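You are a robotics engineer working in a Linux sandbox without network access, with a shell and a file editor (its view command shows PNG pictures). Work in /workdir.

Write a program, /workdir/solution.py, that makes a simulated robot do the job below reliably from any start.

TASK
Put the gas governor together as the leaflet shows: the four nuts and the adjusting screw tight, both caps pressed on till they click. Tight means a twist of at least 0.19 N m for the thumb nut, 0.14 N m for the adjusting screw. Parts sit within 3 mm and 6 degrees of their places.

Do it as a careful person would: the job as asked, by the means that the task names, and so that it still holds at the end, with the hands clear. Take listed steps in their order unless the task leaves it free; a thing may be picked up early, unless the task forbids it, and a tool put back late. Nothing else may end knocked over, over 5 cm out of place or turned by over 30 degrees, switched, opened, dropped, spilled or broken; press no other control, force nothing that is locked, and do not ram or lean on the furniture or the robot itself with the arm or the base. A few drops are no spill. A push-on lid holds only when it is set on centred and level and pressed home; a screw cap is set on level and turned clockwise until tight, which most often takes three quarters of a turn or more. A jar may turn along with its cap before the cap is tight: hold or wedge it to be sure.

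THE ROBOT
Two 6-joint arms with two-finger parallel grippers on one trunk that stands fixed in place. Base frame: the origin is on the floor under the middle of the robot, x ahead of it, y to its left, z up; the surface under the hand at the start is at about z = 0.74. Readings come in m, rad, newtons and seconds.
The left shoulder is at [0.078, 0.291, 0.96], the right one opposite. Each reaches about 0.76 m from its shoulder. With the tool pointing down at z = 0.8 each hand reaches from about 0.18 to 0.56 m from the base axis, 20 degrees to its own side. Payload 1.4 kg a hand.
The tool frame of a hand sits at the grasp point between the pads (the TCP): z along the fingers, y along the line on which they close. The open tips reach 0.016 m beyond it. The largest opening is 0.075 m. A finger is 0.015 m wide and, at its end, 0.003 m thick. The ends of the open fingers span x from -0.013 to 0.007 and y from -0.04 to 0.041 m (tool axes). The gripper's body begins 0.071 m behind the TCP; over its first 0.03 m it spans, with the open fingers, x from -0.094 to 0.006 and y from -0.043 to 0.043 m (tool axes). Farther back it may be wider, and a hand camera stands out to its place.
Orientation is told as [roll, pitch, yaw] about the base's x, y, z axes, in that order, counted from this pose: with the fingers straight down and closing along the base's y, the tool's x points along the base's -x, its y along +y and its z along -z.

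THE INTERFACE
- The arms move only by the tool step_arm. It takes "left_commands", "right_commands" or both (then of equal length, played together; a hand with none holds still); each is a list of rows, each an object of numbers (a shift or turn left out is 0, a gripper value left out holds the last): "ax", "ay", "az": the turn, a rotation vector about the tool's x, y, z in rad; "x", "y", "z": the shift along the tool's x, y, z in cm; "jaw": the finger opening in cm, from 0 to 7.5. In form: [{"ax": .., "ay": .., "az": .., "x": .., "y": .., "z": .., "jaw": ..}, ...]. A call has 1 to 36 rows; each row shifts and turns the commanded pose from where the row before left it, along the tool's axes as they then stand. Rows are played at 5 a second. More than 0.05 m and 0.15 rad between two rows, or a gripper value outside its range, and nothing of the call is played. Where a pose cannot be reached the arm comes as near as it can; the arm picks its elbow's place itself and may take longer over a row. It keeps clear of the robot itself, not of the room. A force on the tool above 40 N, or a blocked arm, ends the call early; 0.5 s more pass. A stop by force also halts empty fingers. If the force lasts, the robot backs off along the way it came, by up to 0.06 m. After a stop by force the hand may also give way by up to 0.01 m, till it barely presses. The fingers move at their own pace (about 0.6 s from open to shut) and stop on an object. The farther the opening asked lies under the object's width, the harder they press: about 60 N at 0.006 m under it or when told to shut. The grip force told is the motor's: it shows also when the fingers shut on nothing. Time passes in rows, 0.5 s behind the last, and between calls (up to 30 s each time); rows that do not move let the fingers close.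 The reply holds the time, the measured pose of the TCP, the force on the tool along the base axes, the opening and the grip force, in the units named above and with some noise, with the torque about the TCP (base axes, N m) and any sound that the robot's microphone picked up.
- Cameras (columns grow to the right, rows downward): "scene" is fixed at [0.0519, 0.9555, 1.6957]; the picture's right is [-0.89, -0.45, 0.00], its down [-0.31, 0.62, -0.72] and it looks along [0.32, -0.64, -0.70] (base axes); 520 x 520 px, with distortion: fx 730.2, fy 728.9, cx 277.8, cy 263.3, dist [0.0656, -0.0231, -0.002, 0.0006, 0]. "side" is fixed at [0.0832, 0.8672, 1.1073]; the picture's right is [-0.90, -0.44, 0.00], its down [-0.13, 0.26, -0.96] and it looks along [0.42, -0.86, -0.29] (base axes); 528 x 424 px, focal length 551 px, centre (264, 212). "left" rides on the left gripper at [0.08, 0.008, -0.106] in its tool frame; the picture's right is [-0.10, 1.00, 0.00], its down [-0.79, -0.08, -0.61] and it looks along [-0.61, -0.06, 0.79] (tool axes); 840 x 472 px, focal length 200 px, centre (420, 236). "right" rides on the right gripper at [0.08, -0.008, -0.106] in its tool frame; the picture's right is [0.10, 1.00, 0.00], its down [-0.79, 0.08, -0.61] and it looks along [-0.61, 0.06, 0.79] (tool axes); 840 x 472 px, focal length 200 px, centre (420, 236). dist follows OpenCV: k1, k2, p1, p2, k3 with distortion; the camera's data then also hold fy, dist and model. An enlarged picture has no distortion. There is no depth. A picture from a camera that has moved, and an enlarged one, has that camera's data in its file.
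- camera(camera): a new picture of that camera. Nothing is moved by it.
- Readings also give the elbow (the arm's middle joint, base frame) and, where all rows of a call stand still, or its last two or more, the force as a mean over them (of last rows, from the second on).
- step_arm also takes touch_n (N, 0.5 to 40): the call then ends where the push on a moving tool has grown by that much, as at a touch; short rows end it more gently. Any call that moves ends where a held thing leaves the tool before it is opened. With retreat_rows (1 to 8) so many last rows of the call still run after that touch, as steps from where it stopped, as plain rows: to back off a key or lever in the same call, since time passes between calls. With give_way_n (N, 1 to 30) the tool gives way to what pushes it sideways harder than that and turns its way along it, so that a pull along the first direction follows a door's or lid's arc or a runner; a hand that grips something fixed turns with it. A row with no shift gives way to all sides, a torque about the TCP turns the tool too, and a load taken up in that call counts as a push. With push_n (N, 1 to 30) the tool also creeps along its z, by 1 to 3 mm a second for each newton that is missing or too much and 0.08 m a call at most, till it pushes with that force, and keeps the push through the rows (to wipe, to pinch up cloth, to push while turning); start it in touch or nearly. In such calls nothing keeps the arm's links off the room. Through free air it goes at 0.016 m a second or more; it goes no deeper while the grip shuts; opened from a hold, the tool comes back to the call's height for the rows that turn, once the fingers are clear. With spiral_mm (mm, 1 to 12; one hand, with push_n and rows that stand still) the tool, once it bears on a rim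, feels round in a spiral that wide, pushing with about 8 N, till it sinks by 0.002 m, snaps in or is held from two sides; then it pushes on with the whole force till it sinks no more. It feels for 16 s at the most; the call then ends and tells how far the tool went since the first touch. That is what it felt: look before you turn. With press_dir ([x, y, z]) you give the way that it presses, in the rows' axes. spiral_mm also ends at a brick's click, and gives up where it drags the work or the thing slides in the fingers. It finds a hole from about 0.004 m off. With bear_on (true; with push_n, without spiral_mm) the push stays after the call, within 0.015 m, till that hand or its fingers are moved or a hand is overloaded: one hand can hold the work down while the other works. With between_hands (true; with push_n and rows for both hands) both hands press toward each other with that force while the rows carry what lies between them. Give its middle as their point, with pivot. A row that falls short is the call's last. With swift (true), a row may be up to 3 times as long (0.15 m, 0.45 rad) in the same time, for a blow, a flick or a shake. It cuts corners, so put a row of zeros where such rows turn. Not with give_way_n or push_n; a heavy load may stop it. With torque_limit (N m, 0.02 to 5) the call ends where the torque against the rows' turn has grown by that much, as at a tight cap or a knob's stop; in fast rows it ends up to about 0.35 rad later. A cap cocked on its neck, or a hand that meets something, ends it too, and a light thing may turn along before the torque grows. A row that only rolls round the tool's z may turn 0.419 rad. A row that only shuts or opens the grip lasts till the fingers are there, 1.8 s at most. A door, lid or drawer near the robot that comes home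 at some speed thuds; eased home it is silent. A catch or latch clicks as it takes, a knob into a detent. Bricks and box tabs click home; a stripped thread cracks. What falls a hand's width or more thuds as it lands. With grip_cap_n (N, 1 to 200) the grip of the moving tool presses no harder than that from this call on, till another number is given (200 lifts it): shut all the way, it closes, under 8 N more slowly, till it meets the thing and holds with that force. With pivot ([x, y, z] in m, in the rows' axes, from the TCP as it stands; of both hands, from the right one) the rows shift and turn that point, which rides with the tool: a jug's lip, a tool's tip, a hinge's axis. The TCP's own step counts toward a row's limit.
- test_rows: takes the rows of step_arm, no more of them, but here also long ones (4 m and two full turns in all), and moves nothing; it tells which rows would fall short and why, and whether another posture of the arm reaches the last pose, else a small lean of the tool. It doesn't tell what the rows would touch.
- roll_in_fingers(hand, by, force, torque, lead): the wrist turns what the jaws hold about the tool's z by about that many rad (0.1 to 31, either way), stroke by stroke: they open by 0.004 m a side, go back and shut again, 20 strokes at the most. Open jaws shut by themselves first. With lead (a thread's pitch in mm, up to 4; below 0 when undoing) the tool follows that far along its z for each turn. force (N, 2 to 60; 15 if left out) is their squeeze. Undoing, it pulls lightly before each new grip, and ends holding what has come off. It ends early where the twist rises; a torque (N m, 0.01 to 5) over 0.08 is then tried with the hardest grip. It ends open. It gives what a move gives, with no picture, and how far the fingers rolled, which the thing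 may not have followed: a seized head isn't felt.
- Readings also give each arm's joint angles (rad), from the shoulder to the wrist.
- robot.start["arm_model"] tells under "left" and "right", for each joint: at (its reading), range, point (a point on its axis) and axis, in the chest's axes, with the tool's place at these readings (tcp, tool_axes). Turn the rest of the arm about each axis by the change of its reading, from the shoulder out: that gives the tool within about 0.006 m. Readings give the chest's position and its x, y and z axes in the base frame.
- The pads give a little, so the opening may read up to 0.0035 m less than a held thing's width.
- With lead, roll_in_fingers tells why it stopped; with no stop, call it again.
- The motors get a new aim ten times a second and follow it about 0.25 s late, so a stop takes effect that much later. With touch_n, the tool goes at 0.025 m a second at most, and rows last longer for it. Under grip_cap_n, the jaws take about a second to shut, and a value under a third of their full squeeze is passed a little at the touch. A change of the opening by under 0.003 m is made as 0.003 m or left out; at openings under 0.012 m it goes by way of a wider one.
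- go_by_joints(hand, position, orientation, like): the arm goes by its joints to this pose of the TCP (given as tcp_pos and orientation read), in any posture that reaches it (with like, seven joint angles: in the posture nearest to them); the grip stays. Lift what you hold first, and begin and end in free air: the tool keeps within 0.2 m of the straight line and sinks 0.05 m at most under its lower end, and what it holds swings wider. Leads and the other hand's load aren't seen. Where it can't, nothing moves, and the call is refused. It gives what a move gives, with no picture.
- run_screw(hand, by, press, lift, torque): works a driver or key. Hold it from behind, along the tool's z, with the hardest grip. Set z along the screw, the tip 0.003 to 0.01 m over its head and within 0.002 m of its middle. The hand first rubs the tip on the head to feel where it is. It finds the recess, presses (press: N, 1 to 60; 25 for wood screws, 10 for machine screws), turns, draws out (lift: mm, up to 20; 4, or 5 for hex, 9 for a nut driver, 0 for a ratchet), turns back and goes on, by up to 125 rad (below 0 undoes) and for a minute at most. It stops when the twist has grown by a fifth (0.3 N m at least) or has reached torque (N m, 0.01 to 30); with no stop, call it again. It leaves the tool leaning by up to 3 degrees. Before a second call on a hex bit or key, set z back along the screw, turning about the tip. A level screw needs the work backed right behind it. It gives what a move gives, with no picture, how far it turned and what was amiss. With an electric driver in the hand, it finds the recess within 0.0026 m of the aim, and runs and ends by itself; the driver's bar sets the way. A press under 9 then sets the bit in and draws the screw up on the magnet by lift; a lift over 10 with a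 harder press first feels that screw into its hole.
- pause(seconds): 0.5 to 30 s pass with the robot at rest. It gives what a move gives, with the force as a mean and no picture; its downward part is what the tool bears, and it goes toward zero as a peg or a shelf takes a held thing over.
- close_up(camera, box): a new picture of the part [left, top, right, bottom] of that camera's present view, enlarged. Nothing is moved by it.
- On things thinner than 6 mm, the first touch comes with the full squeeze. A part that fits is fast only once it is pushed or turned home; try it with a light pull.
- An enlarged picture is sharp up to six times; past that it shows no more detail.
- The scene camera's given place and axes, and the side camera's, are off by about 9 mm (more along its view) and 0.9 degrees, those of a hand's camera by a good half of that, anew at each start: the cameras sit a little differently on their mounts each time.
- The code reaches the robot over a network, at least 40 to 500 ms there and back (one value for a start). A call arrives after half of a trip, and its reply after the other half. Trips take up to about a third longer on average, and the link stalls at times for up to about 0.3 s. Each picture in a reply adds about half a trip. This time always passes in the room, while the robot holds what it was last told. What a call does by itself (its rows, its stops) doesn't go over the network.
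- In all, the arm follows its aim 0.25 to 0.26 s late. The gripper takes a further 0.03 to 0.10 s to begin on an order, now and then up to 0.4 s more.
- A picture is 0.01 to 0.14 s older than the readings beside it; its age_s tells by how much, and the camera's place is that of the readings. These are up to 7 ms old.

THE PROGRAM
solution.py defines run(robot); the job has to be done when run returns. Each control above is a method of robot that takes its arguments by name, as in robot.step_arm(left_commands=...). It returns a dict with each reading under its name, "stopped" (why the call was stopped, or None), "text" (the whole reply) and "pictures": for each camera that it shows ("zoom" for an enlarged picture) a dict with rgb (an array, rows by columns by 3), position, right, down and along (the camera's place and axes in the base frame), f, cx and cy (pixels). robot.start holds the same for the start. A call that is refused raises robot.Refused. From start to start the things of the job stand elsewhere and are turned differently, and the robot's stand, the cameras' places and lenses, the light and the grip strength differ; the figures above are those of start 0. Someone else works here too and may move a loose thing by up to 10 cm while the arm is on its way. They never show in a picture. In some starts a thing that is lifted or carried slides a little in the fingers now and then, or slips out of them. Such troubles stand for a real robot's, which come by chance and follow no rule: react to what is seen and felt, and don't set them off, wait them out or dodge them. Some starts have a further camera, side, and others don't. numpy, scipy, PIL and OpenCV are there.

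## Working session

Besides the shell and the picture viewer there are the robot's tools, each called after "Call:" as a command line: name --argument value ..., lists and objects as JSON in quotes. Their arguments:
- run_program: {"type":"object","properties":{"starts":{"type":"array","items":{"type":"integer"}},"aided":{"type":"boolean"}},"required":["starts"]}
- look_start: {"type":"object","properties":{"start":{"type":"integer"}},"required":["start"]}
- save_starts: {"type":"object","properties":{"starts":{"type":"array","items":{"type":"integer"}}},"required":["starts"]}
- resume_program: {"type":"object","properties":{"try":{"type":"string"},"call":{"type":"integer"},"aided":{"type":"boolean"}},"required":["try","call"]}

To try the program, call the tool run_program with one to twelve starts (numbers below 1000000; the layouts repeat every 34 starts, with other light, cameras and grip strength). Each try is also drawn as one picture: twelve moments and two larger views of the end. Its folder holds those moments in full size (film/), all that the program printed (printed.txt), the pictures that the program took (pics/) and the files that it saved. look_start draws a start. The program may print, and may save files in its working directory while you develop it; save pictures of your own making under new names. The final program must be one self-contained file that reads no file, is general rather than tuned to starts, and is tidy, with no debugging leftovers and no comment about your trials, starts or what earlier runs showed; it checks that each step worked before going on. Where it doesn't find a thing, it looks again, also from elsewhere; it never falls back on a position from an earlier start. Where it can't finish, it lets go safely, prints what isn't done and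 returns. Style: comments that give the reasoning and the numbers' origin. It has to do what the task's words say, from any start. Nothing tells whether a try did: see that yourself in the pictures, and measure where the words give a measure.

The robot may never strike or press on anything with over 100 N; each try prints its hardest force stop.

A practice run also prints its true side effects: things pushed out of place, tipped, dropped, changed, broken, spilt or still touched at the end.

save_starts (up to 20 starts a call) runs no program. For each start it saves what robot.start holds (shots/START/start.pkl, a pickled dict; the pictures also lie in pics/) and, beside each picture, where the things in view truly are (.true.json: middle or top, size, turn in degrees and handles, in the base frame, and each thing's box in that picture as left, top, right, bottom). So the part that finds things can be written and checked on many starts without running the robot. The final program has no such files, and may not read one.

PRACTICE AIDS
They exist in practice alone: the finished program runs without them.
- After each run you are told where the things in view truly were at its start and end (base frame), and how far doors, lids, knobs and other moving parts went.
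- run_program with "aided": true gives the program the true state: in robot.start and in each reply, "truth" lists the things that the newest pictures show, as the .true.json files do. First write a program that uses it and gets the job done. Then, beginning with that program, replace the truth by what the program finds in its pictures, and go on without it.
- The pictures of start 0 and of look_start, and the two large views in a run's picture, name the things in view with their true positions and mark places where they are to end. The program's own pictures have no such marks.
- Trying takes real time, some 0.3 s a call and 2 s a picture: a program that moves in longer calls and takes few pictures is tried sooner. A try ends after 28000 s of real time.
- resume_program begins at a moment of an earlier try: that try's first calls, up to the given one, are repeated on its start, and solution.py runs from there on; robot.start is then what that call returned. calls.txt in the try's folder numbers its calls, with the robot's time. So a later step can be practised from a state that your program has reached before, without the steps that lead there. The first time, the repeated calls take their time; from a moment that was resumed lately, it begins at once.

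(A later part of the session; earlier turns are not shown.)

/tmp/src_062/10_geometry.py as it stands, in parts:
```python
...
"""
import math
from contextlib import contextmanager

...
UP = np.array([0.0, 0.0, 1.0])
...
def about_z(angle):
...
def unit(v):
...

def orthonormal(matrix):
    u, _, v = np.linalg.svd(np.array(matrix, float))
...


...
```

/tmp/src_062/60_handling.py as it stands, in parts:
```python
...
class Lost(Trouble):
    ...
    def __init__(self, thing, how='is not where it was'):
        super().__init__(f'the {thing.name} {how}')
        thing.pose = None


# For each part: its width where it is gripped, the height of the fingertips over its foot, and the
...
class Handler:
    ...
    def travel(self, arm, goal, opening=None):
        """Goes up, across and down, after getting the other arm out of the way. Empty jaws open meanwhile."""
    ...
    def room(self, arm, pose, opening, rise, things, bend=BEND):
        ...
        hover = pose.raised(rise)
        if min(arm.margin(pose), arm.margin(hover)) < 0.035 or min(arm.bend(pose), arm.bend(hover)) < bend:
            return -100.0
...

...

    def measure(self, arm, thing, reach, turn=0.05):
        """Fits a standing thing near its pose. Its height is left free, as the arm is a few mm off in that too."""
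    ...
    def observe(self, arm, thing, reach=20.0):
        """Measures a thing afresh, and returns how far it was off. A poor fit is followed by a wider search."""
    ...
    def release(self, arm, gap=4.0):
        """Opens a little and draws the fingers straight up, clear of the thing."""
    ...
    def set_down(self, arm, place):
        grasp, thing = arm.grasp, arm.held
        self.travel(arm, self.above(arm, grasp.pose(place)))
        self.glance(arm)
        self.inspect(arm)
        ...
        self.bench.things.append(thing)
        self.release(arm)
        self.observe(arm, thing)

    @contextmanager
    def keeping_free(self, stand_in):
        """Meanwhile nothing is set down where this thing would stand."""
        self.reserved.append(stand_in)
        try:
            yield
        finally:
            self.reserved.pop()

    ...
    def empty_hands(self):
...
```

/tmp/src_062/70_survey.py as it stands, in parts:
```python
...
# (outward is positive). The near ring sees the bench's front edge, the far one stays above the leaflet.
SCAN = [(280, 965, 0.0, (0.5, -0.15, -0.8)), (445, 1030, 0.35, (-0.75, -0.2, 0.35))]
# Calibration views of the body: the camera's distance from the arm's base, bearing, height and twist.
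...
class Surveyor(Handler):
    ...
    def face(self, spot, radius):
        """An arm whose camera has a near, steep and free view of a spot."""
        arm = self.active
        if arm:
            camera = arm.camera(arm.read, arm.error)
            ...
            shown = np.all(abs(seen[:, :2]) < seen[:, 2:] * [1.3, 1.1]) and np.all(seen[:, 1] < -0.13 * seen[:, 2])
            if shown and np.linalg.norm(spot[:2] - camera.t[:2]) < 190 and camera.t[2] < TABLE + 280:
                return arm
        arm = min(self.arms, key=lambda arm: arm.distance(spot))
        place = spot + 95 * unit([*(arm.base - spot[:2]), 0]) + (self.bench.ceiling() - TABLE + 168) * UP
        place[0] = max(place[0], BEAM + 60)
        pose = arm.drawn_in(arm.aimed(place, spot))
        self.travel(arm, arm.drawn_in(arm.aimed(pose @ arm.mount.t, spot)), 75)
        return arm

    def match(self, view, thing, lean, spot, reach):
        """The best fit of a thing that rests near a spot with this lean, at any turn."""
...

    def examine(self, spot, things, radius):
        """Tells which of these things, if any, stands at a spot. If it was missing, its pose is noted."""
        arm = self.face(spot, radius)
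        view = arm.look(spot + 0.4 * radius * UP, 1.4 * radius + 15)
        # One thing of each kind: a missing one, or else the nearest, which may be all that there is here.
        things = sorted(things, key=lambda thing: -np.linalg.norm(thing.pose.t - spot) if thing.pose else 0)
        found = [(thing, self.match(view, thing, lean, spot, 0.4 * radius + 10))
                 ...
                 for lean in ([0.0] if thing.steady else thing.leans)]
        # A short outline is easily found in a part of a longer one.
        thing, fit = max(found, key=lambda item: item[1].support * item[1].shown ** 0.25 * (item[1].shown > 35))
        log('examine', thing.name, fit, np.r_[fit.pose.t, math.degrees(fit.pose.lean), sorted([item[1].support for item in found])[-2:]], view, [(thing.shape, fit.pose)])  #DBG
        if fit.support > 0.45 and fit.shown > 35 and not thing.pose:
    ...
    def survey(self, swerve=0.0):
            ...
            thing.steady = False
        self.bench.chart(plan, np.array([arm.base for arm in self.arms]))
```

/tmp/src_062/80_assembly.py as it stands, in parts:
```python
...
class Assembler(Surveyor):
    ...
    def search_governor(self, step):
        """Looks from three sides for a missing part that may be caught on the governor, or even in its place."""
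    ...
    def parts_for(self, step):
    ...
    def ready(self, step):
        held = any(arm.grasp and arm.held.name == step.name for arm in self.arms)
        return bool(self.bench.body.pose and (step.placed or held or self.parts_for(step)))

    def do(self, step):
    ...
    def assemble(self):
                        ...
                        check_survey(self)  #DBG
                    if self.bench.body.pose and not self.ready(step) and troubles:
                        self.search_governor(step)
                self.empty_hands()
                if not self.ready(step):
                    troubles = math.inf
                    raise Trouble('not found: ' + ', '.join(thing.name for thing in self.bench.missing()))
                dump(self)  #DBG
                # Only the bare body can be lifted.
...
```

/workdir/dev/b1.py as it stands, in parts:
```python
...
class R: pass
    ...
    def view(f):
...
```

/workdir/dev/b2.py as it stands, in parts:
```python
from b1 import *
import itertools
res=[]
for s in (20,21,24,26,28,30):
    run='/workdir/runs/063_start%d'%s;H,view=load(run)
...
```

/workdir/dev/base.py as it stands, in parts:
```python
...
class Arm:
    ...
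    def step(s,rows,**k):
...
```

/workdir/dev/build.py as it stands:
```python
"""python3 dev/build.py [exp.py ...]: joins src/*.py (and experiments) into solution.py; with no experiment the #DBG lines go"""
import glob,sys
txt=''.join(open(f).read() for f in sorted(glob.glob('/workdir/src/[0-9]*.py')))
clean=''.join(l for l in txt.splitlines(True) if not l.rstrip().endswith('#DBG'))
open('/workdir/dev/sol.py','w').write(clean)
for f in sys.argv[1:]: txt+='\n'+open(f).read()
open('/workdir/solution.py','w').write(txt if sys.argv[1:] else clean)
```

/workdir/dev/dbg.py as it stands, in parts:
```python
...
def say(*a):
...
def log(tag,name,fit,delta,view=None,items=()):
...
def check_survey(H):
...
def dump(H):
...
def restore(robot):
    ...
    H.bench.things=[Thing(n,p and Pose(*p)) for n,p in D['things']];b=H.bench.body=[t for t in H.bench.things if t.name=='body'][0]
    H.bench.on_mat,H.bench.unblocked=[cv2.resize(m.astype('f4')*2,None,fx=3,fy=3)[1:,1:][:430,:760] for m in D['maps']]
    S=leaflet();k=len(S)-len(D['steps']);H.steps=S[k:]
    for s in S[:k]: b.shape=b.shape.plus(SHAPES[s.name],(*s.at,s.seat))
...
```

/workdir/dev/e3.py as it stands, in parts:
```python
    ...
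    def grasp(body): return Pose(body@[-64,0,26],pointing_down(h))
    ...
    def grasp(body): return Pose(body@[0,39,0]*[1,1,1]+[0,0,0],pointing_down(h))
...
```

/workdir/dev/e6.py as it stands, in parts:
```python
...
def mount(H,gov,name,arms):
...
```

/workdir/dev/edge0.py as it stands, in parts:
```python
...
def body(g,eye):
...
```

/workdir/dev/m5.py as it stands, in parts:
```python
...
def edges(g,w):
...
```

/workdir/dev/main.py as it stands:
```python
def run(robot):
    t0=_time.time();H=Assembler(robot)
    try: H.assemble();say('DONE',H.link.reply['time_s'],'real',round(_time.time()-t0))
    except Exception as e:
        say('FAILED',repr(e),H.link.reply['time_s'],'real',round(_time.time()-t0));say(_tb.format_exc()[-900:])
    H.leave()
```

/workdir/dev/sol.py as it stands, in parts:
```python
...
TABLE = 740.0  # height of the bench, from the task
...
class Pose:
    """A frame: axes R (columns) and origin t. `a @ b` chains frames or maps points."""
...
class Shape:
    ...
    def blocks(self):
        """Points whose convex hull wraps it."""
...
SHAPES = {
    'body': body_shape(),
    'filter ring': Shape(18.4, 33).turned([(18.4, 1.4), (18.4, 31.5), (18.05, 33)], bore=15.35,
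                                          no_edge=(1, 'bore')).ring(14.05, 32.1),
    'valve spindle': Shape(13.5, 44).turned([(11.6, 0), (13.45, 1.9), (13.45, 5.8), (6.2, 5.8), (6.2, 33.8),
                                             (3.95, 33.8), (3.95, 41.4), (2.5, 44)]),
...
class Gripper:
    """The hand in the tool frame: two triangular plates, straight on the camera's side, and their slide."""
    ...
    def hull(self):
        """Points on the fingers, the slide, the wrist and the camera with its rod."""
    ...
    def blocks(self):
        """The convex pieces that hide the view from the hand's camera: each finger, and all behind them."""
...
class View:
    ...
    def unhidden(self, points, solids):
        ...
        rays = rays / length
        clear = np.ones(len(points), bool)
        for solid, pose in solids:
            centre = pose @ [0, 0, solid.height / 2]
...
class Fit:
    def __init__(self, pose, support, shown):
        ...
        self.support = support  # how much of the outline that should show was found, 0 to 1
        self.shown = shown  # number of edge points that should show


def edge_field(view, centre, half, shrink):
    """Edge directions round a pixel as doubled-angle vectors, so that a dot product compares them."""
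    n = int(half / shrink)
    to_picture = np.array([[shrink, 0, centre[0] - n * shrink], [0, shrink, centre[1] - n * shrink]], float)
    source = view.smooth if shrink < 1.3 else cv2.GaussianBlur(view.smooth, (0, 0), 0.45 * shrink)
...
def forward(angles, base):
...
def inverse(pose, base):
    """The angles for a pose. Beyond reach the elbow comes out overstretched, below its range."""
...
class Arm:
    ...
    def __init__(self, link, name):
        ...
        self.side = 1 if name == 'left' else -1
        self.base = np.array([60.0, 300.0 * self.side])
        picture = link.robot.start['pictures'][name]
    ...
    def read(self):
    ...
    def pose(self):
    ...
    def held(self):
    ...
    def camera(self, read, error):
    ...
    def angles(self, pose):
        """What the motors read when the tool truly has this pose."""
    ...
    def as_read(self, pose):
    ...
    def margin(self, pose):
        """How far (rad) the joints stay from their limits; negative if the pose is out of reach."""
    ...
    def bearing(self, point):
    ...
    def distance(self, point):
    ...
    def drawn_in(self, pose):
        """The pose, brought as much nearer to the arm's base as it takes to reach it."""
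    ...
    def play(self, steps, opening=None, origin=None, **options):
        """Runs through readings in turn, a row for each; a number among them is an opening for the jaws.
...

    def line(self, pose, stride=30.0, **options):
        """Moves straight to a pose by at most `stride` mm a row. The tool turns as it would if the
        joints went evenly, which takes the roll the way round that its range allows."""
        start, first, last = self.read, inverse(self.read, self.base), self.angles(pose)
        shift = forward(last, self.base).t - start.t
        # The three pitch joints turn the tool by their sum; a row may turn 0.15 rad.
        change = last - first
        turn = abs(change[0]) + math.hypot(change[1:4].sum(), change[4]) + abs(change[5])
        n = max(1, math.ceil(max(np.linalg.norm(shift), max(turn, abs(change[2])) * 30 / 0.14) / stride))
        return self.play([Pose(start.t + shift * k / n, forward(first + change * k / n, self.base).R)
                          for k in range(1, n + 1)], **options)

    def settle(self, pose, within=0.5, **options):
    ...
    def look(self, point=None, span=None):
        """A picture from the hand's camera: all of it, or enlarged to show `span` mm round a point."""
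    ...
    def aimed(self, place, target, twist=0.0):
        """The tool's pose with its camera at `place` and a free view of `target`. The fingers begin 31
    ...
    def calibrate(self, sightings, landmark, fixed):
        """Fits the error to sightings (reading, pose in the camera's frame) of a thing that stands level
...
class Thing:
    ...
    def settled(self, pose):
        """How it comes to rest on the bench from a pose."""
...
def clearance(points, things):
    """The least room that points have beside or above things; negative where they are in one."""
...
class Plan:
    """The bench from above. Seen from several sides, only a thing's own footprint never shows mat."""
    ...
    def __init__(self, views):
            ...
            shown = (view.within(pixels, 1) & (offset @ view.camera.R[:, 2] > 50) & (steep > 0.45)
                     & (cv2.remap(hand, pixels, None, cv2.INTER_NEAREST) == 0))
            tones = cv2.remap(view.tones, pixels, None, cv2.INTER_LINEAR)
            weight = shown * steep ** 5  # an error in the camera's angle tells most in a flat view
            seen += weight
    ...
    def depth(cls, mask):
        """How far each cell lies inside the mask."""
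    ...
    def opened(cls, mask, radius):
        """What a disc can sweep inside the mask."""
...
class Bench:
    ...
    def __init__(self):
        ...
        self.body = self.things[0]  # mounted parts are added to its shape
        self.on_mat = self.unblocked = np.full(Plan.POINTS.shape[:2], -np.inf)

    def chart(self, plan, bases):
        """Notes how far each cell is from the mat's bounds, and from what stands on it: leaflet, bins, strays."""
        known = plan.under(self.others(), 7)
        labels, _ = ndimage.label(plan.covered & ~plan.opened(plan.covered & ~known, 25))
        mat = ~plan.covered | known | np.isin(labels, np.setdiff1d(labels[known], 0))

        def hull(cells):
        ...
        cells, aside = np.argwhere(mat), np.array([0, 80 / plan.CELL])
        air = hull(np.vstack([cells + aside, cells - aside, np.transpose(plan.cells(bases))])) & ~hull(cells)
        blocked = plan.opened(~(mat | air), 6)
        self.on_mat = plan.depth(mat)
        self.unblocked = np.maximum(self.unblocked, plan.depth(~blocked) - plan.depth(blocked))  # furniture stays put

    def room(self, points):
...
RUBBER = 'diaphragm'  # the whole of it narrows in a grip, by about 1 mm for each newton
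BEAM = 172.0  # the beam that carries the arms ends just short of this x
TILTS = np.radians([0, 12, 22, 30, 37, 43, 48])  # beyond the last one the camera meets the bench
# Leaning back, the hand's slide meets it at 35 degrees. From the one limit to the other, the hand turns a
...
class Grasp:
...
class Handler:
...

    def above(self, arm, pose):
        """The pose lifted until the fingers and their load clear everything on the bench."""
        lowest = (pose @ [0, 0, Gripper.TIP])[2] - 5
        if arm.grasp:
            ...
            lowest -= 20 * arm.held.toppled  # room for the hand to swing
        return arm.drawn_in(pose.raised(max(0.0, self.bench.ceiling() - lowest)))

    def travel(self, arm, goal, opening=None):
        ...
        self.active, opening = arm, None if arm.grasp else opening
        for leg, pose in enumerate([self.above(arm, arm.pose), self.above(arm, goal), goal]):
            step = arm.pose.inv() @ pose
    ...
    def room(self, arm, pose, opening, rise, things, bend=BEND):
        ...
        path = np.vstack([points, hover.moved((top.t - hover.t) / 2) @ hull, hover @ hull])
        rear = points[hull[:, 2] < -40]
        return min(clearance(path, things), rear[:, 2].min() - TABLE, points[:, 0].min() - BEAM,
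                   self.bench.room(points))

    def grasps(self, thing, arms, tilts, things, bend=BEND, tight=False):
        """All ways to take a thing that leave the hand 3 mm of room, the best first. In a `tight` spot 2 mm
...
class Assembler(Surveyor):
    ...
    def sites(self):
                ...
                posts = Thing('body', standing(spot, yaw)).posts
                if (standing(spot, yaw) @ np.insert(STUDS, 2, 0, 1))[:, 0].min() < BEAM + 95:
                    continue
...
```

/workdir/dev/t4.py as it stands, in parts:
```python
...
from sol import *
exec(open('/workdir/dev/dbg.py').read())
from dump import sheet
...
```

```bash
cd /workdir; cp -r src /tmp/src_063; python3 - <<'EOF'
import re
def sub(f,a,b,n=1):
    s=open(f).read();assert s.count(a)>=1,(f,a);assert n!=1 or s.count(a)==1,(f,a,s.count(a));open(f,'w').write(s.replace(a,b))
# shapes: the robot's own body
open('src/20_shapes.py','a').write('''

# Two corners of the beam that carries the arms, and the arms' upright axes on it. It may overhang the bench.
BEAM = np.array([[-60.0, -440.0, 798.0], [160.0, 440.0, 858.0]])
BASES = {'left': np.array([60.0, 300.0]), 'right': np.array([60.0, -300.0])}


def off_robot(points):
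    """The least room that points have beside or above the beam, and beside the arms' feet of 60 mm radius."""
    points = np.c_[points[:, 0], abs(points[:, 1]), points[:, 2]]
    beyond = points - BEAM[1]
    beam = np.linalg.norm(np.maximum(beyond, 0), axis=1) + np.minimum(beyond.max(1), 0)
    return min(beam.min(), np.linalg.norm(points[:, :2] - BASES['left'], axis=1).min() - 60)


def behind_beam(eye, points, margin=0.0):
    """Which points the beam hides from an eye."""
    low, high = ((corner - eye) / (points - eye + 1e-9) for corner in (BEAM[0] - margin, BEAM[1] + margin))
    return np.maximum(np.minimum(low, high).max(-1), 0) < np.minimum(np.maximum(low, high).min(-1), 1)
''')
f='src/30_fitting.py'
sub(f,"        clear = np.ones(len(points), bool)\n","        clear = ~behind_beam(self.camera.t, points)\n")
sub(f,"""        self.shown = shown  # number of edge points that should show
""","""        self.shown = shown  # number of edge points that should show

    @property
    def merit(self):
        \"\"\"For comparing different outlines: a short one is easily found in a part of a longer one.\"\"\"
        return self.support * self.shown ** 0.25 * (self.shown > 35)
""")
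f='src/40_arm.py'
sub(f,"np.array([60.0, 300.0 * self.side])","BASES[name]")
sub(f,'''    def line(self, pose, stride=30.0, **options):
        """Moves straight to a pose by at most `stride` mm a row. The tool turns as it would if the
        joints went evenly, which takes the roll the way round that its range allows."""
        start, first, last = self.read, inverse(self.read, self.base), self.angles(pose)
        shift = forward(last, self.base).t - start.t
        # The three pitch joints turn the tool by their sum; a row may turn 0.15 rad.
        change = last - first
''','''    def between(self, start, end, stride):
        """Poses on the straight line to `end`, at most `stride` mm apart. The tool turns as it would if
        the joints went evenly, which takes the roll the way round that its range allows."""
        first, shift = inverse(start, self.base), end.t - start.t
        change = inverse(end, self.base) - first
        # The three pitch joints turn the tool by their sum; a row may turn 0.15 rad.
''')
sub(f,'''        return self.play([Pose(start.t + shift * k / n, forward(first + change * k / n, self.base).R)
                          for k in range(1, n + 1)], **options)
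''','''        return [Pose(start.t + shift * k / n, forward(first + change * k / n, self.base).R) for k in range(1, n + 1)]

    def line(self, pose, stride=30.0, **options):
        return self.play(self.between(self.read, self.as_read(pose), stride), **options)
''')
f='src/50_bench.py'
sub(f,"""                     & (cv2.remap(hand, pixels, None, cv2.INTER_NEAREST) == 0))
""","""                     & (cv2.remap(hand, pixels, None, cv2.INTER_NEAREST) == 0))
            shown[shown] = ~behind_beam(view.camera.t, self.POINTS[shown], 2.0)
""")
sub(f,'''        self.on_mat = self.unblocked = np.full(Plan.POINTS.shape[:2], -np.inf)

    def chart(self, plan, bases):
        """Notes how far each cell is from the mat's bounds, and from what stands on it: leaflet, bins, strays."""
''','''        self.on_mat = self.unblocked = np.full(Plan.POINTS.shape[:2], -np.inf)
        # Cells that are known to bear no furniture, which stays put. The beam is allowed for by itself.
        self.free = np.all(abs(Plan.POINTS[..., :2]) < BEAM[1, :2] + 15, -1)

    def chart(self, plan, radius):
        """Notes how far each cell is from the mat's bounds, and from the unknown things on it that are
        wider than a disc of this radius: leaflet, bins, strays."""
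''')
sub(f,'''        air = hull(np.vstack([cells + aside, cells - aside, np.transpose(plan.cells(bases))])) & ~hull(cells)
        blocked = plan.opened(~(mat | air), 6)
        self.on_mat = plan.depth(mat)
        self.unblocked = np.maximum(self.unblocked, plan.depth(~blocked) - plan.depth(blocked))  # furniture stays put
''','''        bases = np.transpose(plan.cells(list(BASES.values())))
        self.free |= mat | hull(np.vstack([cells + aside, cells - aside, bases])) & ~hull(cells)
        blocked = plan.opened(~self.free, radius)
        self.on_mat, self.unblocked = plan.depth(mat), plan.depth(~blocked) - plan.depth(blocked)
''')
f='src/60_handling.py'
sub(f,"BEAM = 172.0  # the beam that carries the arms ends just short of this x\n","")
sub(f,'''    def above(self, arm, pose):
        """The pose lifted until the fingers and their load clear everything on the bench."""
''','''    def above(self, arm, pose, extra=0.0):
        """The pose lifted until the fingers and their load clear all parts on the bench."""
''')
sub(f,'''max(0.0, self.bench.ceiling() - lowest)))
''','''max(0.0, self.bench.ceiling() + extra - lowest)))

    def leeway(self, arm, pose, points):
        """The least room that points in the tool frame have to the furniture and to the robot. That keeps
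        clear of itself by its readings, so these count too."""
        return min(self.bench.room(pose @ points), off_robot(pose @ points) - 3, off_robot(arm.as_read(pose) @ points))

    def across(self, arm, goal):
        """The ends of the way to above a goal: so high that it is nowhere tight, or no more so than they are."""
        points = Gripper(arm.opening if arm.grasp else 75).hull()
        if arm.grasp:
            points = np.vstack([points, arm.grasp.grip @ arm.held.shape.blocks()[0]])
        for extra in range(0, 200, 20):
            start, end = self.above(arm, arm.pose, extra), self.above(arm, goal, extra)
            rooms = [self.leeway(arm, pose, points) for pose in [start] + arm.between(start, end, 15)]
            if min(rooms) >= min(rooms[0], rooms[-1], 12) - 3:
                break
        if extra: say('  over', extra, start.t, end.t, np.array([rooms[0], min(rooms), rooms[-1]]))  #DBG
        return [start, end]
''')
sub(f,"enumerate([self.above(arm, arm.pose), self.above(arm, goal), goal])","enumerate(self.across(arm, goal) + [goal])")
sub(f,'''        rear = points[hull[:, 2] < -40]
        return min(clearance(path, things), rear[:, 2].min() - TABLE, points[:, 0].min() - BEAM,
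                   self.bench.room(points))
''','''        rear = points[hull[:, 2] < -40]
        # The camera has to see over half of what lies round the fingertips, and all of it is best.
        hidden = behind_beam(hover @ arm.mount.t, pose.t + SHAPES['thumb nut'].edges[-2][:, :3] * [1, 1, 0]).mean()
        return min(clearance(path, things), rear[:, 2].min() - TABLE, self.leeway(arm, pose, hull), 40 - 80 * hidden)
''')
f='src/80_assembly.py'
sub(f,"[:, 0].min() < BEAM + 95:","[:, 0].min() < BEAM[1, 0] + 107:")
EOF
grep -n "BEAM" src/*.py | cut -c1-150; python3 - <<'EOF'
import sys;sys.path.insert(0,'/workdir/dev')
from sol import *
print([(len(e),np.round(np.hypot(*e[0,:2]),1),e[0,2]) for e in SHAPES['thumb nut'].edges])
EOF
```

```text
src/20_shapes.py:247:BEAM = np.array([[-60.0, -440.0, 798.0], [160.0, 440.0, 858.0]])
src/20_shapes.py:254:    beyond = points - BEAM[1]
src/20_shapes.py:261:    low, high = ((corner - eye) / (points - eye + 1e-9) for corner in (BEAM[0] - margin, BEAM[1] + margin))
src/50_bench.py:151:        self.free = np.all(abs(Plan.POINTS[..., :2]) < BEAM[1, :2] + 15, -1)
src/70_survey.py:135:        place[0] = max(place[0], BEAM + 60)
src/70_survey.py:180:                     if spot[0] > BEAM and min(arm.distance(spot) for arm in self.arms) < 730]
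src/80_assembly.py:105:                if (standing(spot, yaw) @ np.insert(STUDS, 2, 0, 1))[:, 0].min() < BEAM[1, 0] + 107:
[(26, np.float64(6.5), np.float64(0.0)), (50, np.float64(12.6), np.float64(4.3)), (48, np.float64(12.1), np.float64(12.25)), (47, np.float64(11.8), np.float64(13.0)), (16, np.float64(4.1), np.float64(13.0)), (13, np.float64(3.3), np.float64(12.0))]
```

```bash
cd /workdir; python3 - <<'EOF'
def sub(f,a,b,n=1):
    s=open(f).read();assert s.count(a)>=1,(f,a);assert n!=1 or s.count(a)==1,(f,a,s.count(a));open(f,'w').write(s.replace(a,b))
f='src/10_geometry.py'
sub(f,"import math\n","import itertools\nimport math\n")
sub(f,'''def orthonormal(matrix):''','''def circle(radius, n=24):
    angles = np.arange(n) * 2 * math.pi / n
    return radius * np.c_[np.cos(angles), np.sin(angles), np.zeros(n)]


def orthonormal(matrix):''')
f='src/60_handling.py'
sub(f,"pose.t + SHAPES['thumb nut'].edges[-2][:, :3] * [1, 1, 0]","pose.t + circle(12)")
s=open('src/70_survey.py').read()
i=s.index("    def match(self");j=s.index("    def examine(self");match=s[i:j];open('src/70_survey.py','w').write(s[:i]+s[j:])
sub(f,"    def measure(self, arm, thing, reach, turn=0.05):",match+"    def measure(self, arm, thing, reach, turn=0.05):")
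sub(f,'''        grasp, thing = arm.grasp, arm.held
        self.travel(arm, self.above(arm, grasp.pose(place)))
''','''        grasp, thing, toppled = arm.grasp, arm.held, arm.held.toppled
        self.travel(arm, self.above(arm, grasp.pose(place)))
''')
sub(f,'''        self.release(arm)
        self.observe(arm, thing)
''','''        self.release(arm)
        self.observe(arm, thing)
        # Which end of a lying part is which shows poorly, so it may now be standing on its head.
        if toppled and not thing.toppled and thing.leans[-1] > 3:
            view = arm.look(thing.pose @ [0, 0, thing.shape.height / 2], thing.shape.size + 20)
            fit = max((self.match(view, thing, lean, thing.pose.t, 8) for lean in (0, math.pi)),
                      key=lambda fit: fit.merit)
            log('righted', thing.name, fit, math.degrees(fit.pose.lean), view, [(thing.shape, fit.pose)])  #DBG
            if fit.pose.lean > 1:
                thing.pose = thing.settled(fit.pose)
''')
f='src/70_survey.py'
sub(f,"(280, 965, 0.0, (0.5, -0.15, -0.8))","(280, 965, 0.0, (1.0, 0.45, -0.15, -0.8))")
sub(f,'''        """An arm whose camera has a near, steep and free view of a spot."""
        arm = self.active
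''','''        """An arm whose camera has a near, steep and free view of a spot, if there is room for that."""
        arm, rim = self.active, spot + circle(0.6 * radius)
''')
sub(f,'''            if shown and np.linalg.norm(spot[:2] - camera.t[:2]) < 190 and camera.t[2] < TABLE + 280:
                return arm
        arm = min(self.arms, key=lambda arm: arm.distance(spot))
        place = spot + 95 * unit([*(arm.base - spot[:2]), 0]) + (self.bench.ceiling() - TABLE + 168) * UP
        place[0] = max(place[0], BEAM + 60)
        pose = arm.drawn_in(arm.aimed(place, spot))
        self.travel(arm, arm.drawn_in(arm.aimed(pose @ arm.mount.t, spot)), 75)
        return arm
''','''            near = np.linalg.norm(spot[:2] - camera.t[:2]) < 190 and camera.t[2] < TABLE + 280
            if shown and near and not behind_beam(camera.t, rim, 5).any():
                return arm
        arm, hull = min(self.arms, key=lambda arm: arm.distance(spot)), Gripper(75).hull()
        for rise, turn, back in itertools.product((168, 205, 250, 300), (0, 0.8, -0.8, 1.5, -1.5), (95, 30)):
            place = spot + about_z(arm.bearing(spot) + turn) @ [-back, 0, self.bench.ceiling() - TABLE + rise]
            pose = arm.drawn_in(arm.aimed(place, spot))
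            pose = arm.drawn_in(arm.aimed(pose @ arm.mount.t, spot))
            # The chart rounds off the furniture's corners by 23 mm.
            if (arm.margin(pose) > 0 and self.leeway(arm, pose, hull) > 30
                    and not behind_beam(pose @ arm.mount.t, rim, 5).any()):
                if rise > 168 or turn or back < 95: say('  face', spot[:2], rise, turn, back)  #DBG
                self.travel(arm, pose, 75)
                return arm
        say('  no view of', spot[:2])  #DBG
        return None
''')
sub(f,'''        arm = self.face(spot, radius)
''','''        arm = self.face(spot, radius)
        if not arm:
            return
''')
sub(f,'''        # A short outline is easily found in a part of a longer one.
        thing, fit = max(found, key=lambda item: item[1].support * item[1].shown ** 0.25 * (item[1].shown > 35))
''','''        thing, fit = max(found, key=lambda item: item[1].merit)
''')
sub(f,'''            thing.pose = None
        for large,''','''            thing.pose = None
        self.bench.chart(plan, 55)  # for now only what is wider than any part counts as furniture
        for large,''')
sub(f,"if spot[0] > BEAM and min(arm","if min(arm")
sub(f,"self.bench.chart(plan, np.array([arm.base for arm in self.arms]))","self.bench.chart(plan, 6)")
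f='src/80_assembly.py'
sub(f,'''                    if self.bench.body.pose and not self.ready(step) and troubles:
                        self.search_governor(step)
                self.empty_hands()
''','''                    self.empty_hands()
                    lost = any(thing.name == step.name for thing in self.bench.missing())
                    if troubles and lost and self.bench.body.pose and not step.placed:
                        self.search_governor(step)
''')
sub(f,'''        held = any(arm.grasp and arm.held.name == step.name for arm in self.arms)
        return bool(self.bench.body.pose and (step.placed or held or self.parts_for(step)))
''','''        return bool(self.bench.body.pose and (step.placed or self.parts_for(step)))
''')
sub('dev/dbg.py',"for m in D['maps']]\n","for m in D['maps']];H.bench.free|=H.bench.unblocked>0\n")
EOF
sed -n '/def assemble/,/def leave/p' src/80_assembly.py; cat dev/resume.py | head -40; cat dev/q13.py; cat dev/q12.py
```

```text
    def assemble(self):
        """Works through the steps. After trouble it takes stock and tries again, five times for each step."""
        self.calibrate()
        troubles = 0
        while self.steps:
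            step = self.steps[0]
            try:
                for swerve in (0, 0.2, -0.2) if troubles or not self.ready(step) else ():
                    if self.bench.missing():
                        self.survey(swerve)
                        check_survey(self)  #DBG
                    self.empty_hands()
                    lost = any(thing.name == step.name for thing in self.bench.missing())
                    if troubles and lost and self.bench.body.pose and not step.placed:
                        self.search_governor(step)
                if not self.ready(step):
                    troubles = math.inf
                    raise Trouble('not found: ' + ', '.join(thing.name for thing in self.bench.missing()))
                dump(self)  #DBG
                # Only the bare body can be lifted.
                for _ in range(10 if self.bench.body.shape is SHAPES['body'] else 0):
                    if self.suits(self.bench.body.pose, 2) or not self.arrange():
                        break
                    dump(self)  #DBG
                say('STEP', step.name, self.link.reply['time_s'])  #DBG
                self.do(step)
                self.steps, troubles = self.steps[1:], 0
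            except Trouble as trouble:
                say('TROUBLE', trouble, self.link.reply['time_s'])  #DBG
                troubles += 1
                if troubles > 5:
                    raise

    def leave(self):
"""python3 dev/resume.py RUN:TIME|STEP ... : writes dev/_state.py from the dumps, prints the call numbers"""
import sys,re,pickle,zlib,base64,glob,numpy as np
S={}
for a in sys.argv[1:]:
    run,t=a.split(':')
    if not t.isdigit(): t=[float(l.split()[-1]) for l in open(f'/workdir/runs/{run}/log.txt') if l.startswith('STEP '+t)][0]
    f=min(glob.glob(f'/workdir/runs/{run}/state/*.pkl'),key=lambda f:abs(int(f[-8:-4])-float(t)))
    D=pickle.load(open(f,'rb'));D['maps']=[np.clip(m[::3,::3]/2,-120,120).astype('i1') for m in D['maps']]
    calls=[l.split() for l in open(f'/workdir/runs/{run}/calls.txt') if re.match(r'\s*\d+ ',l)]
    print(run,[' '.join(c) for c in calls if abs(float(c[1])-D['t'])<0.7],D['t'],len(D['steps']))
    S[D['t']]=base64.b64encode(zlib.compress(pickle.dumps(D)))
open('/workdir/dev/_state.py','w').write('STATES=%r\n'%S)
from q12 import *
for f in sorted(glob.glob('/workdir/cases/*'+(sys.argv[1] if sys.argv[1:] else '')+'*.pkl')):
    H,arms,p=case(f);t0=time.time();globals()['rng']=None
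    import q11;q11.rng=np.random.default_rng(0)
    for k in range(2):
        try: H.fetch(p,arms);r='ok';break
        except Trouble as t: r='BAD'
    print(f[15:-4],p.name,r,' '.join(H.n)[-150:],round(time.time()-t0),flush=True)
from q11 import *
from PIL import Image
def case(f):
    D=pickle.load(open(f,'rb'));r=R();r.start=pickle.load(open('/workdir/shots/0/start.pkl','rb'))
    H=Fake(r);H.P=0;H.n=[];H.moves=0;load(H,D);left=D.get('left') or len(D['steps']);b=H.bench.body
    for st in H.steps[:-left]: b.shape=b.shape.plus(st.shape,(*st.at,st.seat))
    H.steps=H.steps[-left:];st=H.steps[0]
    arms=list(H.workers(st));p=min(H.parts_for(st),key=lambda t:min(a.distance(t.pose.t) for a in arms))
    return H,arms,p
def draw(H,p,label):
    im=np.dstack([np.where(H.bench.unblocked<0,60,200),np.where(H.bench.on_mat>0,255,160),np.where(H.bench.unblocked<0,60,200)]).astype('u1')
    for t in H.bench.others():
        for x,y,r,z in t.posts: cv2.circle(im,tuple(int(i) for i in Plan.cells([x,y]))[::-1],int(r/2),(255,0,0) if t is p else (0,0,0),-1)
    im[Plan.cells([BEAM,0])[0]]=(0,0,255)
    im=np.ascontiguousarray(im[::-1,::-1][40:,60:-60]);cv2.putText(im,label,(5,20),0,.7,(0,0,0),2)
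    return cv2.resize(im,None,fx=.62,fy=.62,interpolation=cv2.INTER_AREA)
if __name__=='__main__':
    ims=[]
    for f in sorted(glob.glob('/workdir/cases/*.pkl')):
        H,arms,p=case(f);ims.append(draw(H,p,f[15:-4]+' '+p.name+' '+''.join(a.name[0] for a in arms)))
        best=[]
        for arm in H.arms:
            for h in np.radians(np.arange(-130,131,6.5)):
                for tilt in np.radians([-31,-22,-12,0,12,22,30,37,43,48,52]):
                    if arm.distance(p.pose.t)>780: continue
                    g=Grasp(arm,p,arm.bearing(p.pose.t)+h,tilt)
                    best.append((H.room(arm,g.pose(),g.width+7,g.rise,H.bench.others(p),0),arm.name[0],round(math.degrees(h)),round(math.degrees(tilt))))
        best.sort(reverse=True)
        print(f[15:-4],p.name,p.pose.t[:2],[(round(b[0],1),*b[1:]) for b in best[:3]],sum(b[0]>1 for b in best),flush=True)
    while len(ims)%4: ims.append(ims[0]*0)
    Image.fromarray(np.vstack([np.hstack(ims[i:i+4]) for i in range(0,len(ims),4)])).save('/tmp/cases.png')
```

```bash
cd /workdir; python3 dev/build.py dev/dbg.py dev/main.py; cd dev; sed -i 's/\[BEAM,0\]/[160,0]/' q12.py; cat q11.py | head -50; time python3 q13.py
```

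```text
"""offline planner under random moves and drops: q11.py PART(0|1) SEED [P]"""
from sol import *
import sol,pickle,glob,sys,json,time,re,copy
np.set_printoptions(precision=0,suppress=True,linewidth=170)
class R: pass
def load(H,D):
    for a,(t,Rm,e,l) in zip(H.arms,D['arms']): a.error=e
    H.bench.things=[Thing(n,p and Pose(*p)) for n,p in D['things']];H.bench.body=[t for t in H.bench.things if t.name=='body'][0]
    H.bench.on_mat,H.bench.unblocked=[m.astype(float) for m in D['maps']]
def states():
    S={}
    for d in sorted(glob.glob('/workdir/runs/05[58]_start*')+glob.glob('/workdir/runs/06*_start*')):
        f=sorted(glob.glob(d+'/state/*.pkl'))
        if f and int(f[0][-8:-4])<330: S[int(d.split('start')[1])%34]=f[0]
    return S
class Fake(Assembler):
    P=0.3
    def fits(self,thing,pose):
        t=Thing(thing.name,pose);p=t.posts
        if (self.bench.on_mat[Plan.cells(p)]-p[:,2]).min()<8: return False
        o=np.vstack([x.posts for x in self.bench.others(thing)]+[np.zeros(4)])
        return (np.linalg.norm(p[:,None,:2]-o[:,:2],axis=2)-p[:,None,2]-o[:,2]).min()>8
    def disturb(self,t):
        if self.moves<1 and rng.random()<self.P:
            for _ in range(20):
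                p=t.pose.moved(rng.uniform(30,100)*about_z(rng.uniform(0,6.3))[:,0])
                if self.fits(t,p): t.pose=p;self.moves+=1;self.n.append('MOVED');raise Trouble('moved')
    def pick(self,g):
        self.disturb(g.thing)
        g.arm.grasp=g;self.bench.things.remove(g.thing);self.n.append(g.thing.name[:3]+g.arm.name[0].upper()+('%d'%round(math.degrees(g.tilt)) if g.tilt else ''))
    def set_down(self,arm,place):
        t=arm.held;end=t.settled(place.moved([*rng.normal(0,1.5,2),0]))
        self.bench.things.append(t);arm.grasp=None
        if self.moves<1 and rng.random()<self.P/2:
            k=rng.random();p=standing(t.pose.t*k+end.t*(1-k),end.yaw+k*wrap(t.pose.yaw-end.yaw))
            if len(t.leans)>1 and rng.random()<0.3: p=standing(p.t,rng.uniform(0,6.28))@t.shape.leaning(rng.choice(t.leans[1:]))
            if self.fits(t,p): t.pose=p;self.moves+=1;self.n.append('DROP%d'%math.degrees(p.lean));raise Trouble('moved')
        t.pose=end;self.n[-1]+='>%d,%d'%tuple(end.t[:2])
    def push(self,arm,thing,start,way,*a):
        self.n.append('push');thing.pose=thing.pose.moved(way)
if __name__=='__main__':
  part,seed=int(sys.argv[1]),int(sys.argv[2]);n=bad=0;T0=time.time();picks=0
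  for s,f in sorted(states().items())[part::2]:
    rng=np.random.default_rng(100*seed+s)
    r=R();r.start=pickle.load(open('/workdir/shots/0/start.pkl','rb'))
    H=Fake(r);load(H,pickle.load(open(f,'rb')));b=H.bench.body;H.P=float(sys.argv[3]) if sys.argv[3:] else .6
    while H.steps:
        st=H.steps[0];H.n=[];H.moves=0;why=None
        for tries in range(3):
            try:
case_0_5_5 thumb nut ok thuL48>469,265 thuL 0
case_11_2_2 test point cap ok tesR-12>409,-109 tesR 4
case_12_5_7 thumb nut ok thuR-22>244,70 thuL 3
case_13_5_1 dust cap ok dusR-30>364,10 dusL 0
case_14_3_5 thumb nut BAD  0
case_14_4_6 thumb nut BAD  0
case_1_1_4 thumb nut BAD  1
case_3_1_3 adjusting screw ok adjL48>259,-94 adjR 1
case_3_4_7 thumb nut ok thuR-22>244,-4 thuL 3
case_3_5_9 spring button ok sprL 0
case_4_5_5 thumb nut ok thuL48>469,400 thuL 1
case_6_3_4 thumb nut BAD  1
real_104 filter ring ok filR37>319,-169 filR 1
real_114 diaphragm ok diaL>439,70 thuR>470,-198 sprL>363,159 diaL>274,83 diaR 3
real	0m22.748s
user	0m21.831s
sys	0m0.235s
```

```bash
cd /workdir; cat > dev/e21.py <<'EOF'
def save_map(H,name):
    b=H.bench
    im=np.dstack([np.where(b.unblocked<0,60,200),np.where(b.on_mat>0,255,160),np.where(b.unblocked<0,60,200)]).astype('u1')
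    for t in b.others():
        for x,y,r,z in t.posts: cv2.circle(im,tuple(int(i) for i in Plan.cells([x,y]))[::-1],int(r/2),(0,0,0),-1)
    _Im.fromarray(im[::-1,::-1]).save(name)
def run(robot):
    H=Assembler(robot);H.calibrate();H.survey();check_survey(H);say('missing',[t.name for t in H.bench.missing()]);save_map(H,'map.png');dump(H)
    for th in sorted(H.bench.others(H.bench.body),key=lambda t:t.pose.t[0]):
        if not th.pose or th.pose.t[0]>250: continue
        say('FETCH',th.name,th.pose.t)
        try:
            a=H.fetch(th,H.arms);H.set_down(a,H.free_place(a.grasp,H.arms,True))
        except Trouble as e:
            say('TROUBLE',e);H.empty_hands();H.survey()
        dump(H)
    H.leave();say('DONE')
EOF
python3 dev/build.py dev/dbg.py dev/e21.py
```

```text
(no output)
```

Call:
run_program --starts '[24,26,60,30]' --aided true

```text
start 24: the program ran to its end; ended at 471 s after 327 calls; force stops 0; side effects: none; picture: runs/066_start24/film.png
truly, at the start (base frame, m): governor body middle [0.39, 0.018, 0.775], turned -59.0 degrees; filter ring middle [0.197, 0.456, 0.756], turned -123.0 degrees; valve spindle middle [0.269, 0.367, 0.762], turned 47.0 degrees; diaphragm middle [0.322, 0.572, 0.75], turned 154.0 degrees; spring middle [0.239, 0.126, 0.759], turned -90.0 degrees; spring button middle [0.412, 0.318, 0.747], turned -47.0 degrees; governor cover middle [0.537, 0.185, 0.775], turned -63.0 degrees; thumb nut middle [0.208, 0.068, 0.746], turned -143.0 degrees; thumb nut middle [0.61, -0.076, 0.746], turned 95.0 degrees; thumb nut middle [0.661, 0.059, 0.746], turned 109.0 degrees; thumb nut middle [0.439, 0.274, 0.746], turned -157.0 degrees; adjusting screw middle [0.411, 0.142, 0.752], turned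 -78.0 degrees; dust cap middle [0.493, -0.055, 0.753], turned 132.0 degrees; test point cap middle [0.215, 0.372, 0.749], turned 82.0 degrees; governor leaflet middle [0.59, 0.41, 0.873], turned -41.0 degrees
truly, at the end (base frame, m): governor body middle [0.39, 0.018, 0.775], turned -59.0 degrees; filter ring middle [0.307, 0.444, 0.756], turned -37.0 degrees; valve spindle middle [0.269, 0.367, 0.762], turned 47.0 degrees; diaphragm middle [0.322, 0.572, 0.75], turned 154.0 degrees; spring middle [0.29, 0.133, 0.759], turned -52.0 degrees; spring button middle [0.412, 0.318, 0.747], turned -47.0 degrees; governor cover middle [0.537, 0.185, 0.775], turned -63.0 degrees; thumb nut middle [0.246, 0.057, 0.746], turned -95.0 degrees; thumb nut middle [0.61, -0.076, 0.746], turned 95.0 degrees; thumb nut middle [0.661, 0.059, 0.746], turned 109.0 degrees; thumb nut middle [0.439, 0.274, 0.746], turned -157.0 degrees; adjusting screw middle [0.411, 0.142, 0.752], turned -78.0 degrees; dust cap middle [0.493, -0.055, 0.753], turned 132.0 degrees; test point cap middle [0.35, 0.37, 0.749], turned -6.0 degrees; governor leaflet middle [0.59, 0.41, 0.873], turned -41.0 degrees; parts bin middle [0.269, 0.75, 0.8], turned -49.0 degrees

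start 26: the program ran to its end; ended at 310 s after 230 calls; force stops 0; side effects: none; picture: runs/066_start26/film.png
truly, at the start (base frame, m): governor body middle [0.349, -0.011, 0.775], turned -37.0 degrees; filter ring middle [0.626, -0.013, 0.756], turned -155.0 degrees; valve spindle middle [0.46, -0.145, 0.762], turned 118.0 degrees; diaphragm middle [0.615, 0.162, 0.75], turned 28.0 degrees; spring middle [0.405, 0.063, 0.759], turned -76.0 degrees; spring button middle [0.488, -0.259, 0.747], turned 92.0 degrees; governor cover middle [0.366, -0.382, 0.775], turned -53.0 degrees; thumb nut middle [0.218, -0.25, 0.746], turned -11.0 degrees; thumb nut middle [0.533, -0.157, 0.746], turned 61.0 degrees; thumb nut middle [0.561, -0.257, 0.746], turned 102.0 degrees; thumb nut middle [0.433, -0.103, 0.746], turned -19.0 degrees; adjusting screw middle [0.147, -0.462, 0.752], turned -103.0 degrees; dust cap middle [0.402, -0.231, 0.753], turned -41.0 degrees; test point cap middle [0.543, -0.092, 0.749], turned -132.0 degrees; governor leaflet middle [0.648, -0.386, 0.873], turned -136.0 degrees; parts bin middle [0.396, -0.622, 0.8], turned -133.0 degrees
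truly, at the end (base frame, m): governor body middle [0.349, -0.011, 0.775], turned -37.0 degrees; filter ring middle [0.626, -0.013, 0.756], turned -155.0 degrees; valve spindle middle [0.46, -0.145, 0.762], turned 118.0 degrees; diaphragm middle [0.615, 0.162, 0.75], turned 28.0 degrees; spring middle [0.405, 0.063, 0.759], turned -76.0 degrees; spring button middle [0.488, -0.259, 0.747], turned 92.0 degrees; governor cover middle [0.366, -0.382, 0.775], turned -53.0 degrees; thumb nut middle [0.323, -0.169, 0.746], turned 103.0 degrees; thumb nut middle [0.533, -0.157, 0.746], turned 61.0 degrees; thumb nut middle [0.561, -0.257, 0.746], turned 102.0 degrees; thumb nut middle [0.433, -0.103, 0.746], turned -19.0 degrees; adjusting screw middle [0.261, -0.514, 0.752], turned -135.0 degrees; dust cap middle [0.402, -0.231, 0.753], turned -41.0 degrees; test point cap middle [0.543, -0.092, 0.749], turned -132.0 degrees; parts bin middle [0.396, -0.622, 0.8], turned -133.0 degrees; governor leaflet middle [0.648, -0.386, 0.873], turned -136.0 degrees

start 60: the program ran to its end; ended at 326 s after 234 calls; force stops 0; side effects: none; picture: runs/066_start60/film.png
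truly, at the start (base frame, m): governor body middle [0.349, -0.011, 0.775], turned -37.0 degrees; filter ring middle [0.626, -0.013, 0.756], turned -155.0 degrees; valve spindle middle [0.46, -0.145, 0.762], turned 118.0 degrees; diaphragm middle [0.615, 0.162, 0.75], turned 28.0 degrees; spring middle [0.405, 0.063, 0.759], turned -76.0 degrees; spring button middle [0.488, -0.259, 0.747], turned 92.0 degrees; governor cover middle [0.366, -0.382, 0.775], turned -53.0 degrees; thumb nut middle [0.218, -0.25, 0.746], turned -11.0 degrees; thumb nut middle [0.533, -0.157, 0.746], turned 61.0 degrees; thumb nut middle [0.561, -0.257, 0.746], turned 102.0 degrees; thumb nut middle [0.433, -0.103, 0.746], turned -19.0 degrees; adjusting screw middle [0.147, -0.462, 0.752], turned -103.0 degrees; dust cap middle [0.402, -0.231, 0.753], turned -41.0 degrees; test point cap middle [0.543, -0.092, 0.749], turned -132.0 degrees; governor leaflet middle [0.648, -0.386, 0.873], turned -136.0 degrees; parts bin middle [0.396, -0.622, 0.8], turned -133.0 degrees
truly, at the end (base frame, m): governor body middle [0.349, -0.011, 0.775], turned -37.0 degrees; filter ring middle [0.626, -0.013, 0.756], turned -155.0 degrees; valve spindle middle [0.46, -0.145, 0.762], turned 118.0 degrees; diaphragm middle [0.615, 0.162, 0.75], turned 28.0 degrees; spring middle [0.405, 0.063, 0.759], turned -76.0 degrees; spring button middle [0.488, -0.259, 0.747], turned 92.0 degrees; governor cover middle [0.366, -0.382, 0.775], turned -53.0 degrees; thumb nut middle [0.323, -0.169, 0.746], turned 103.0 degrees; thumb nut middle [0.533, -0.157, 0.746], turned 61.0 degrees; thumb nut middle [0.561, -0.257, 0.746], turned 102.0 degrees; thumb nut middle [0.433, -0.103, 0.746], turned -19.0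 degrees; adjusting screw middle [0.261, -0.512, 0.752], turned -135.0 degrees; dust cap middle [0.402, -0.231, 0.753], turned -41.0 degrees; test point cap middle [0.543, -0.092, 0.749], turned -132.0 degrees; parts bin middle [0.396, -0.622, 0.8], turned -133.0 degrees; governor leaflet middle [0.648, -0.386, 0.873], turned -136.0 degrees

start 30: the program ran to its end; ended at 295 s after 200 calls; force stops 0; side effects: none; picture: runs/066_start30/film.png
truly, at the start (base frame, m): governor body middle [0.404, 0.208, 0.775], turned 174.0 degrees; filter ring middle [0.218, 0.191, 0.756], turned 120.0 degrees; valve spindle middle [0.456, 0.559, 0.762], turned -87.0 degrees; diaphragm middle [0.389, 0.385, 0.75], turned -34.0 degrees; spring middle [0.5, 0.507, 0.759], turned 147.0 degrees; spring button middle [0.429, 0.501, 0.747], turned 52.0 degrees; governor cover middle [0.48, 0.06, 0.775], turned -180.0 degrees; thumb nut middle [0.317, -0.095, 0.746], turned 174.0 degrees; thumb nut middle [0.548, -0.136, 0.746], turned -14.0 degrees; thumb nut middle [0.381, -0.062, 0.746], turned 52.0 degrees; thumb nut middle [0.247, -0.074, 0.746], turned 117.0 degrees; adjusting screw middle [0.465, -0.071, 0.752], turned 161.0 degrees; dust cap middle [0.367, 0.093, 0.753], turned -145.0 degrees; test point cap middle [0.293, 0.112, 0.749], turned -171.0 degrees; governor leaflet middle [0.717, 0.21, 0.873], turned -90.0 degrees
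truly, at the end (base frame, m): governor body middle [0.404, 0.208, 0.775], turned 174.0 degrees; filter ring middle [0.248, 0.059, 0.756], turned 147.0 degrees; valve spindle middle [0.456, 0.559, 0.762], turned -87.0 degrees; diaphragm middle [0.389, 0.385, 0.75], turned -34.0 degrees; spring middle [0.5, 0.507, 0.759], turned 147.0 degrees; spring button middle [0.429, 0.501, 0.747], turned 52.0 degrees; governor cover middle [0.48, 0.06, 0.775], turned -180.0 degrees; thumb nut middle [0.317, -0.095, 0.746], turned 174.0 degrees; thumb nut middle [0.548, -0.136, 0.746], turned -14.0 degrees; thumb nut middle [0.381, -0.062, 0.746], turned 52.0 degrees; thumb nut middle [0.25, -0.075, 0.746], turned 117.0 degrees; adjusting screw middle [0.465, -0.071, 0.752], turned 161.0 degrees; dust cap middle [0.367, 0.093, 0.753], turned -145.0 degrees; test point cap middle [0.293, 0.112, 0.749], turned -171.0 degrees
```

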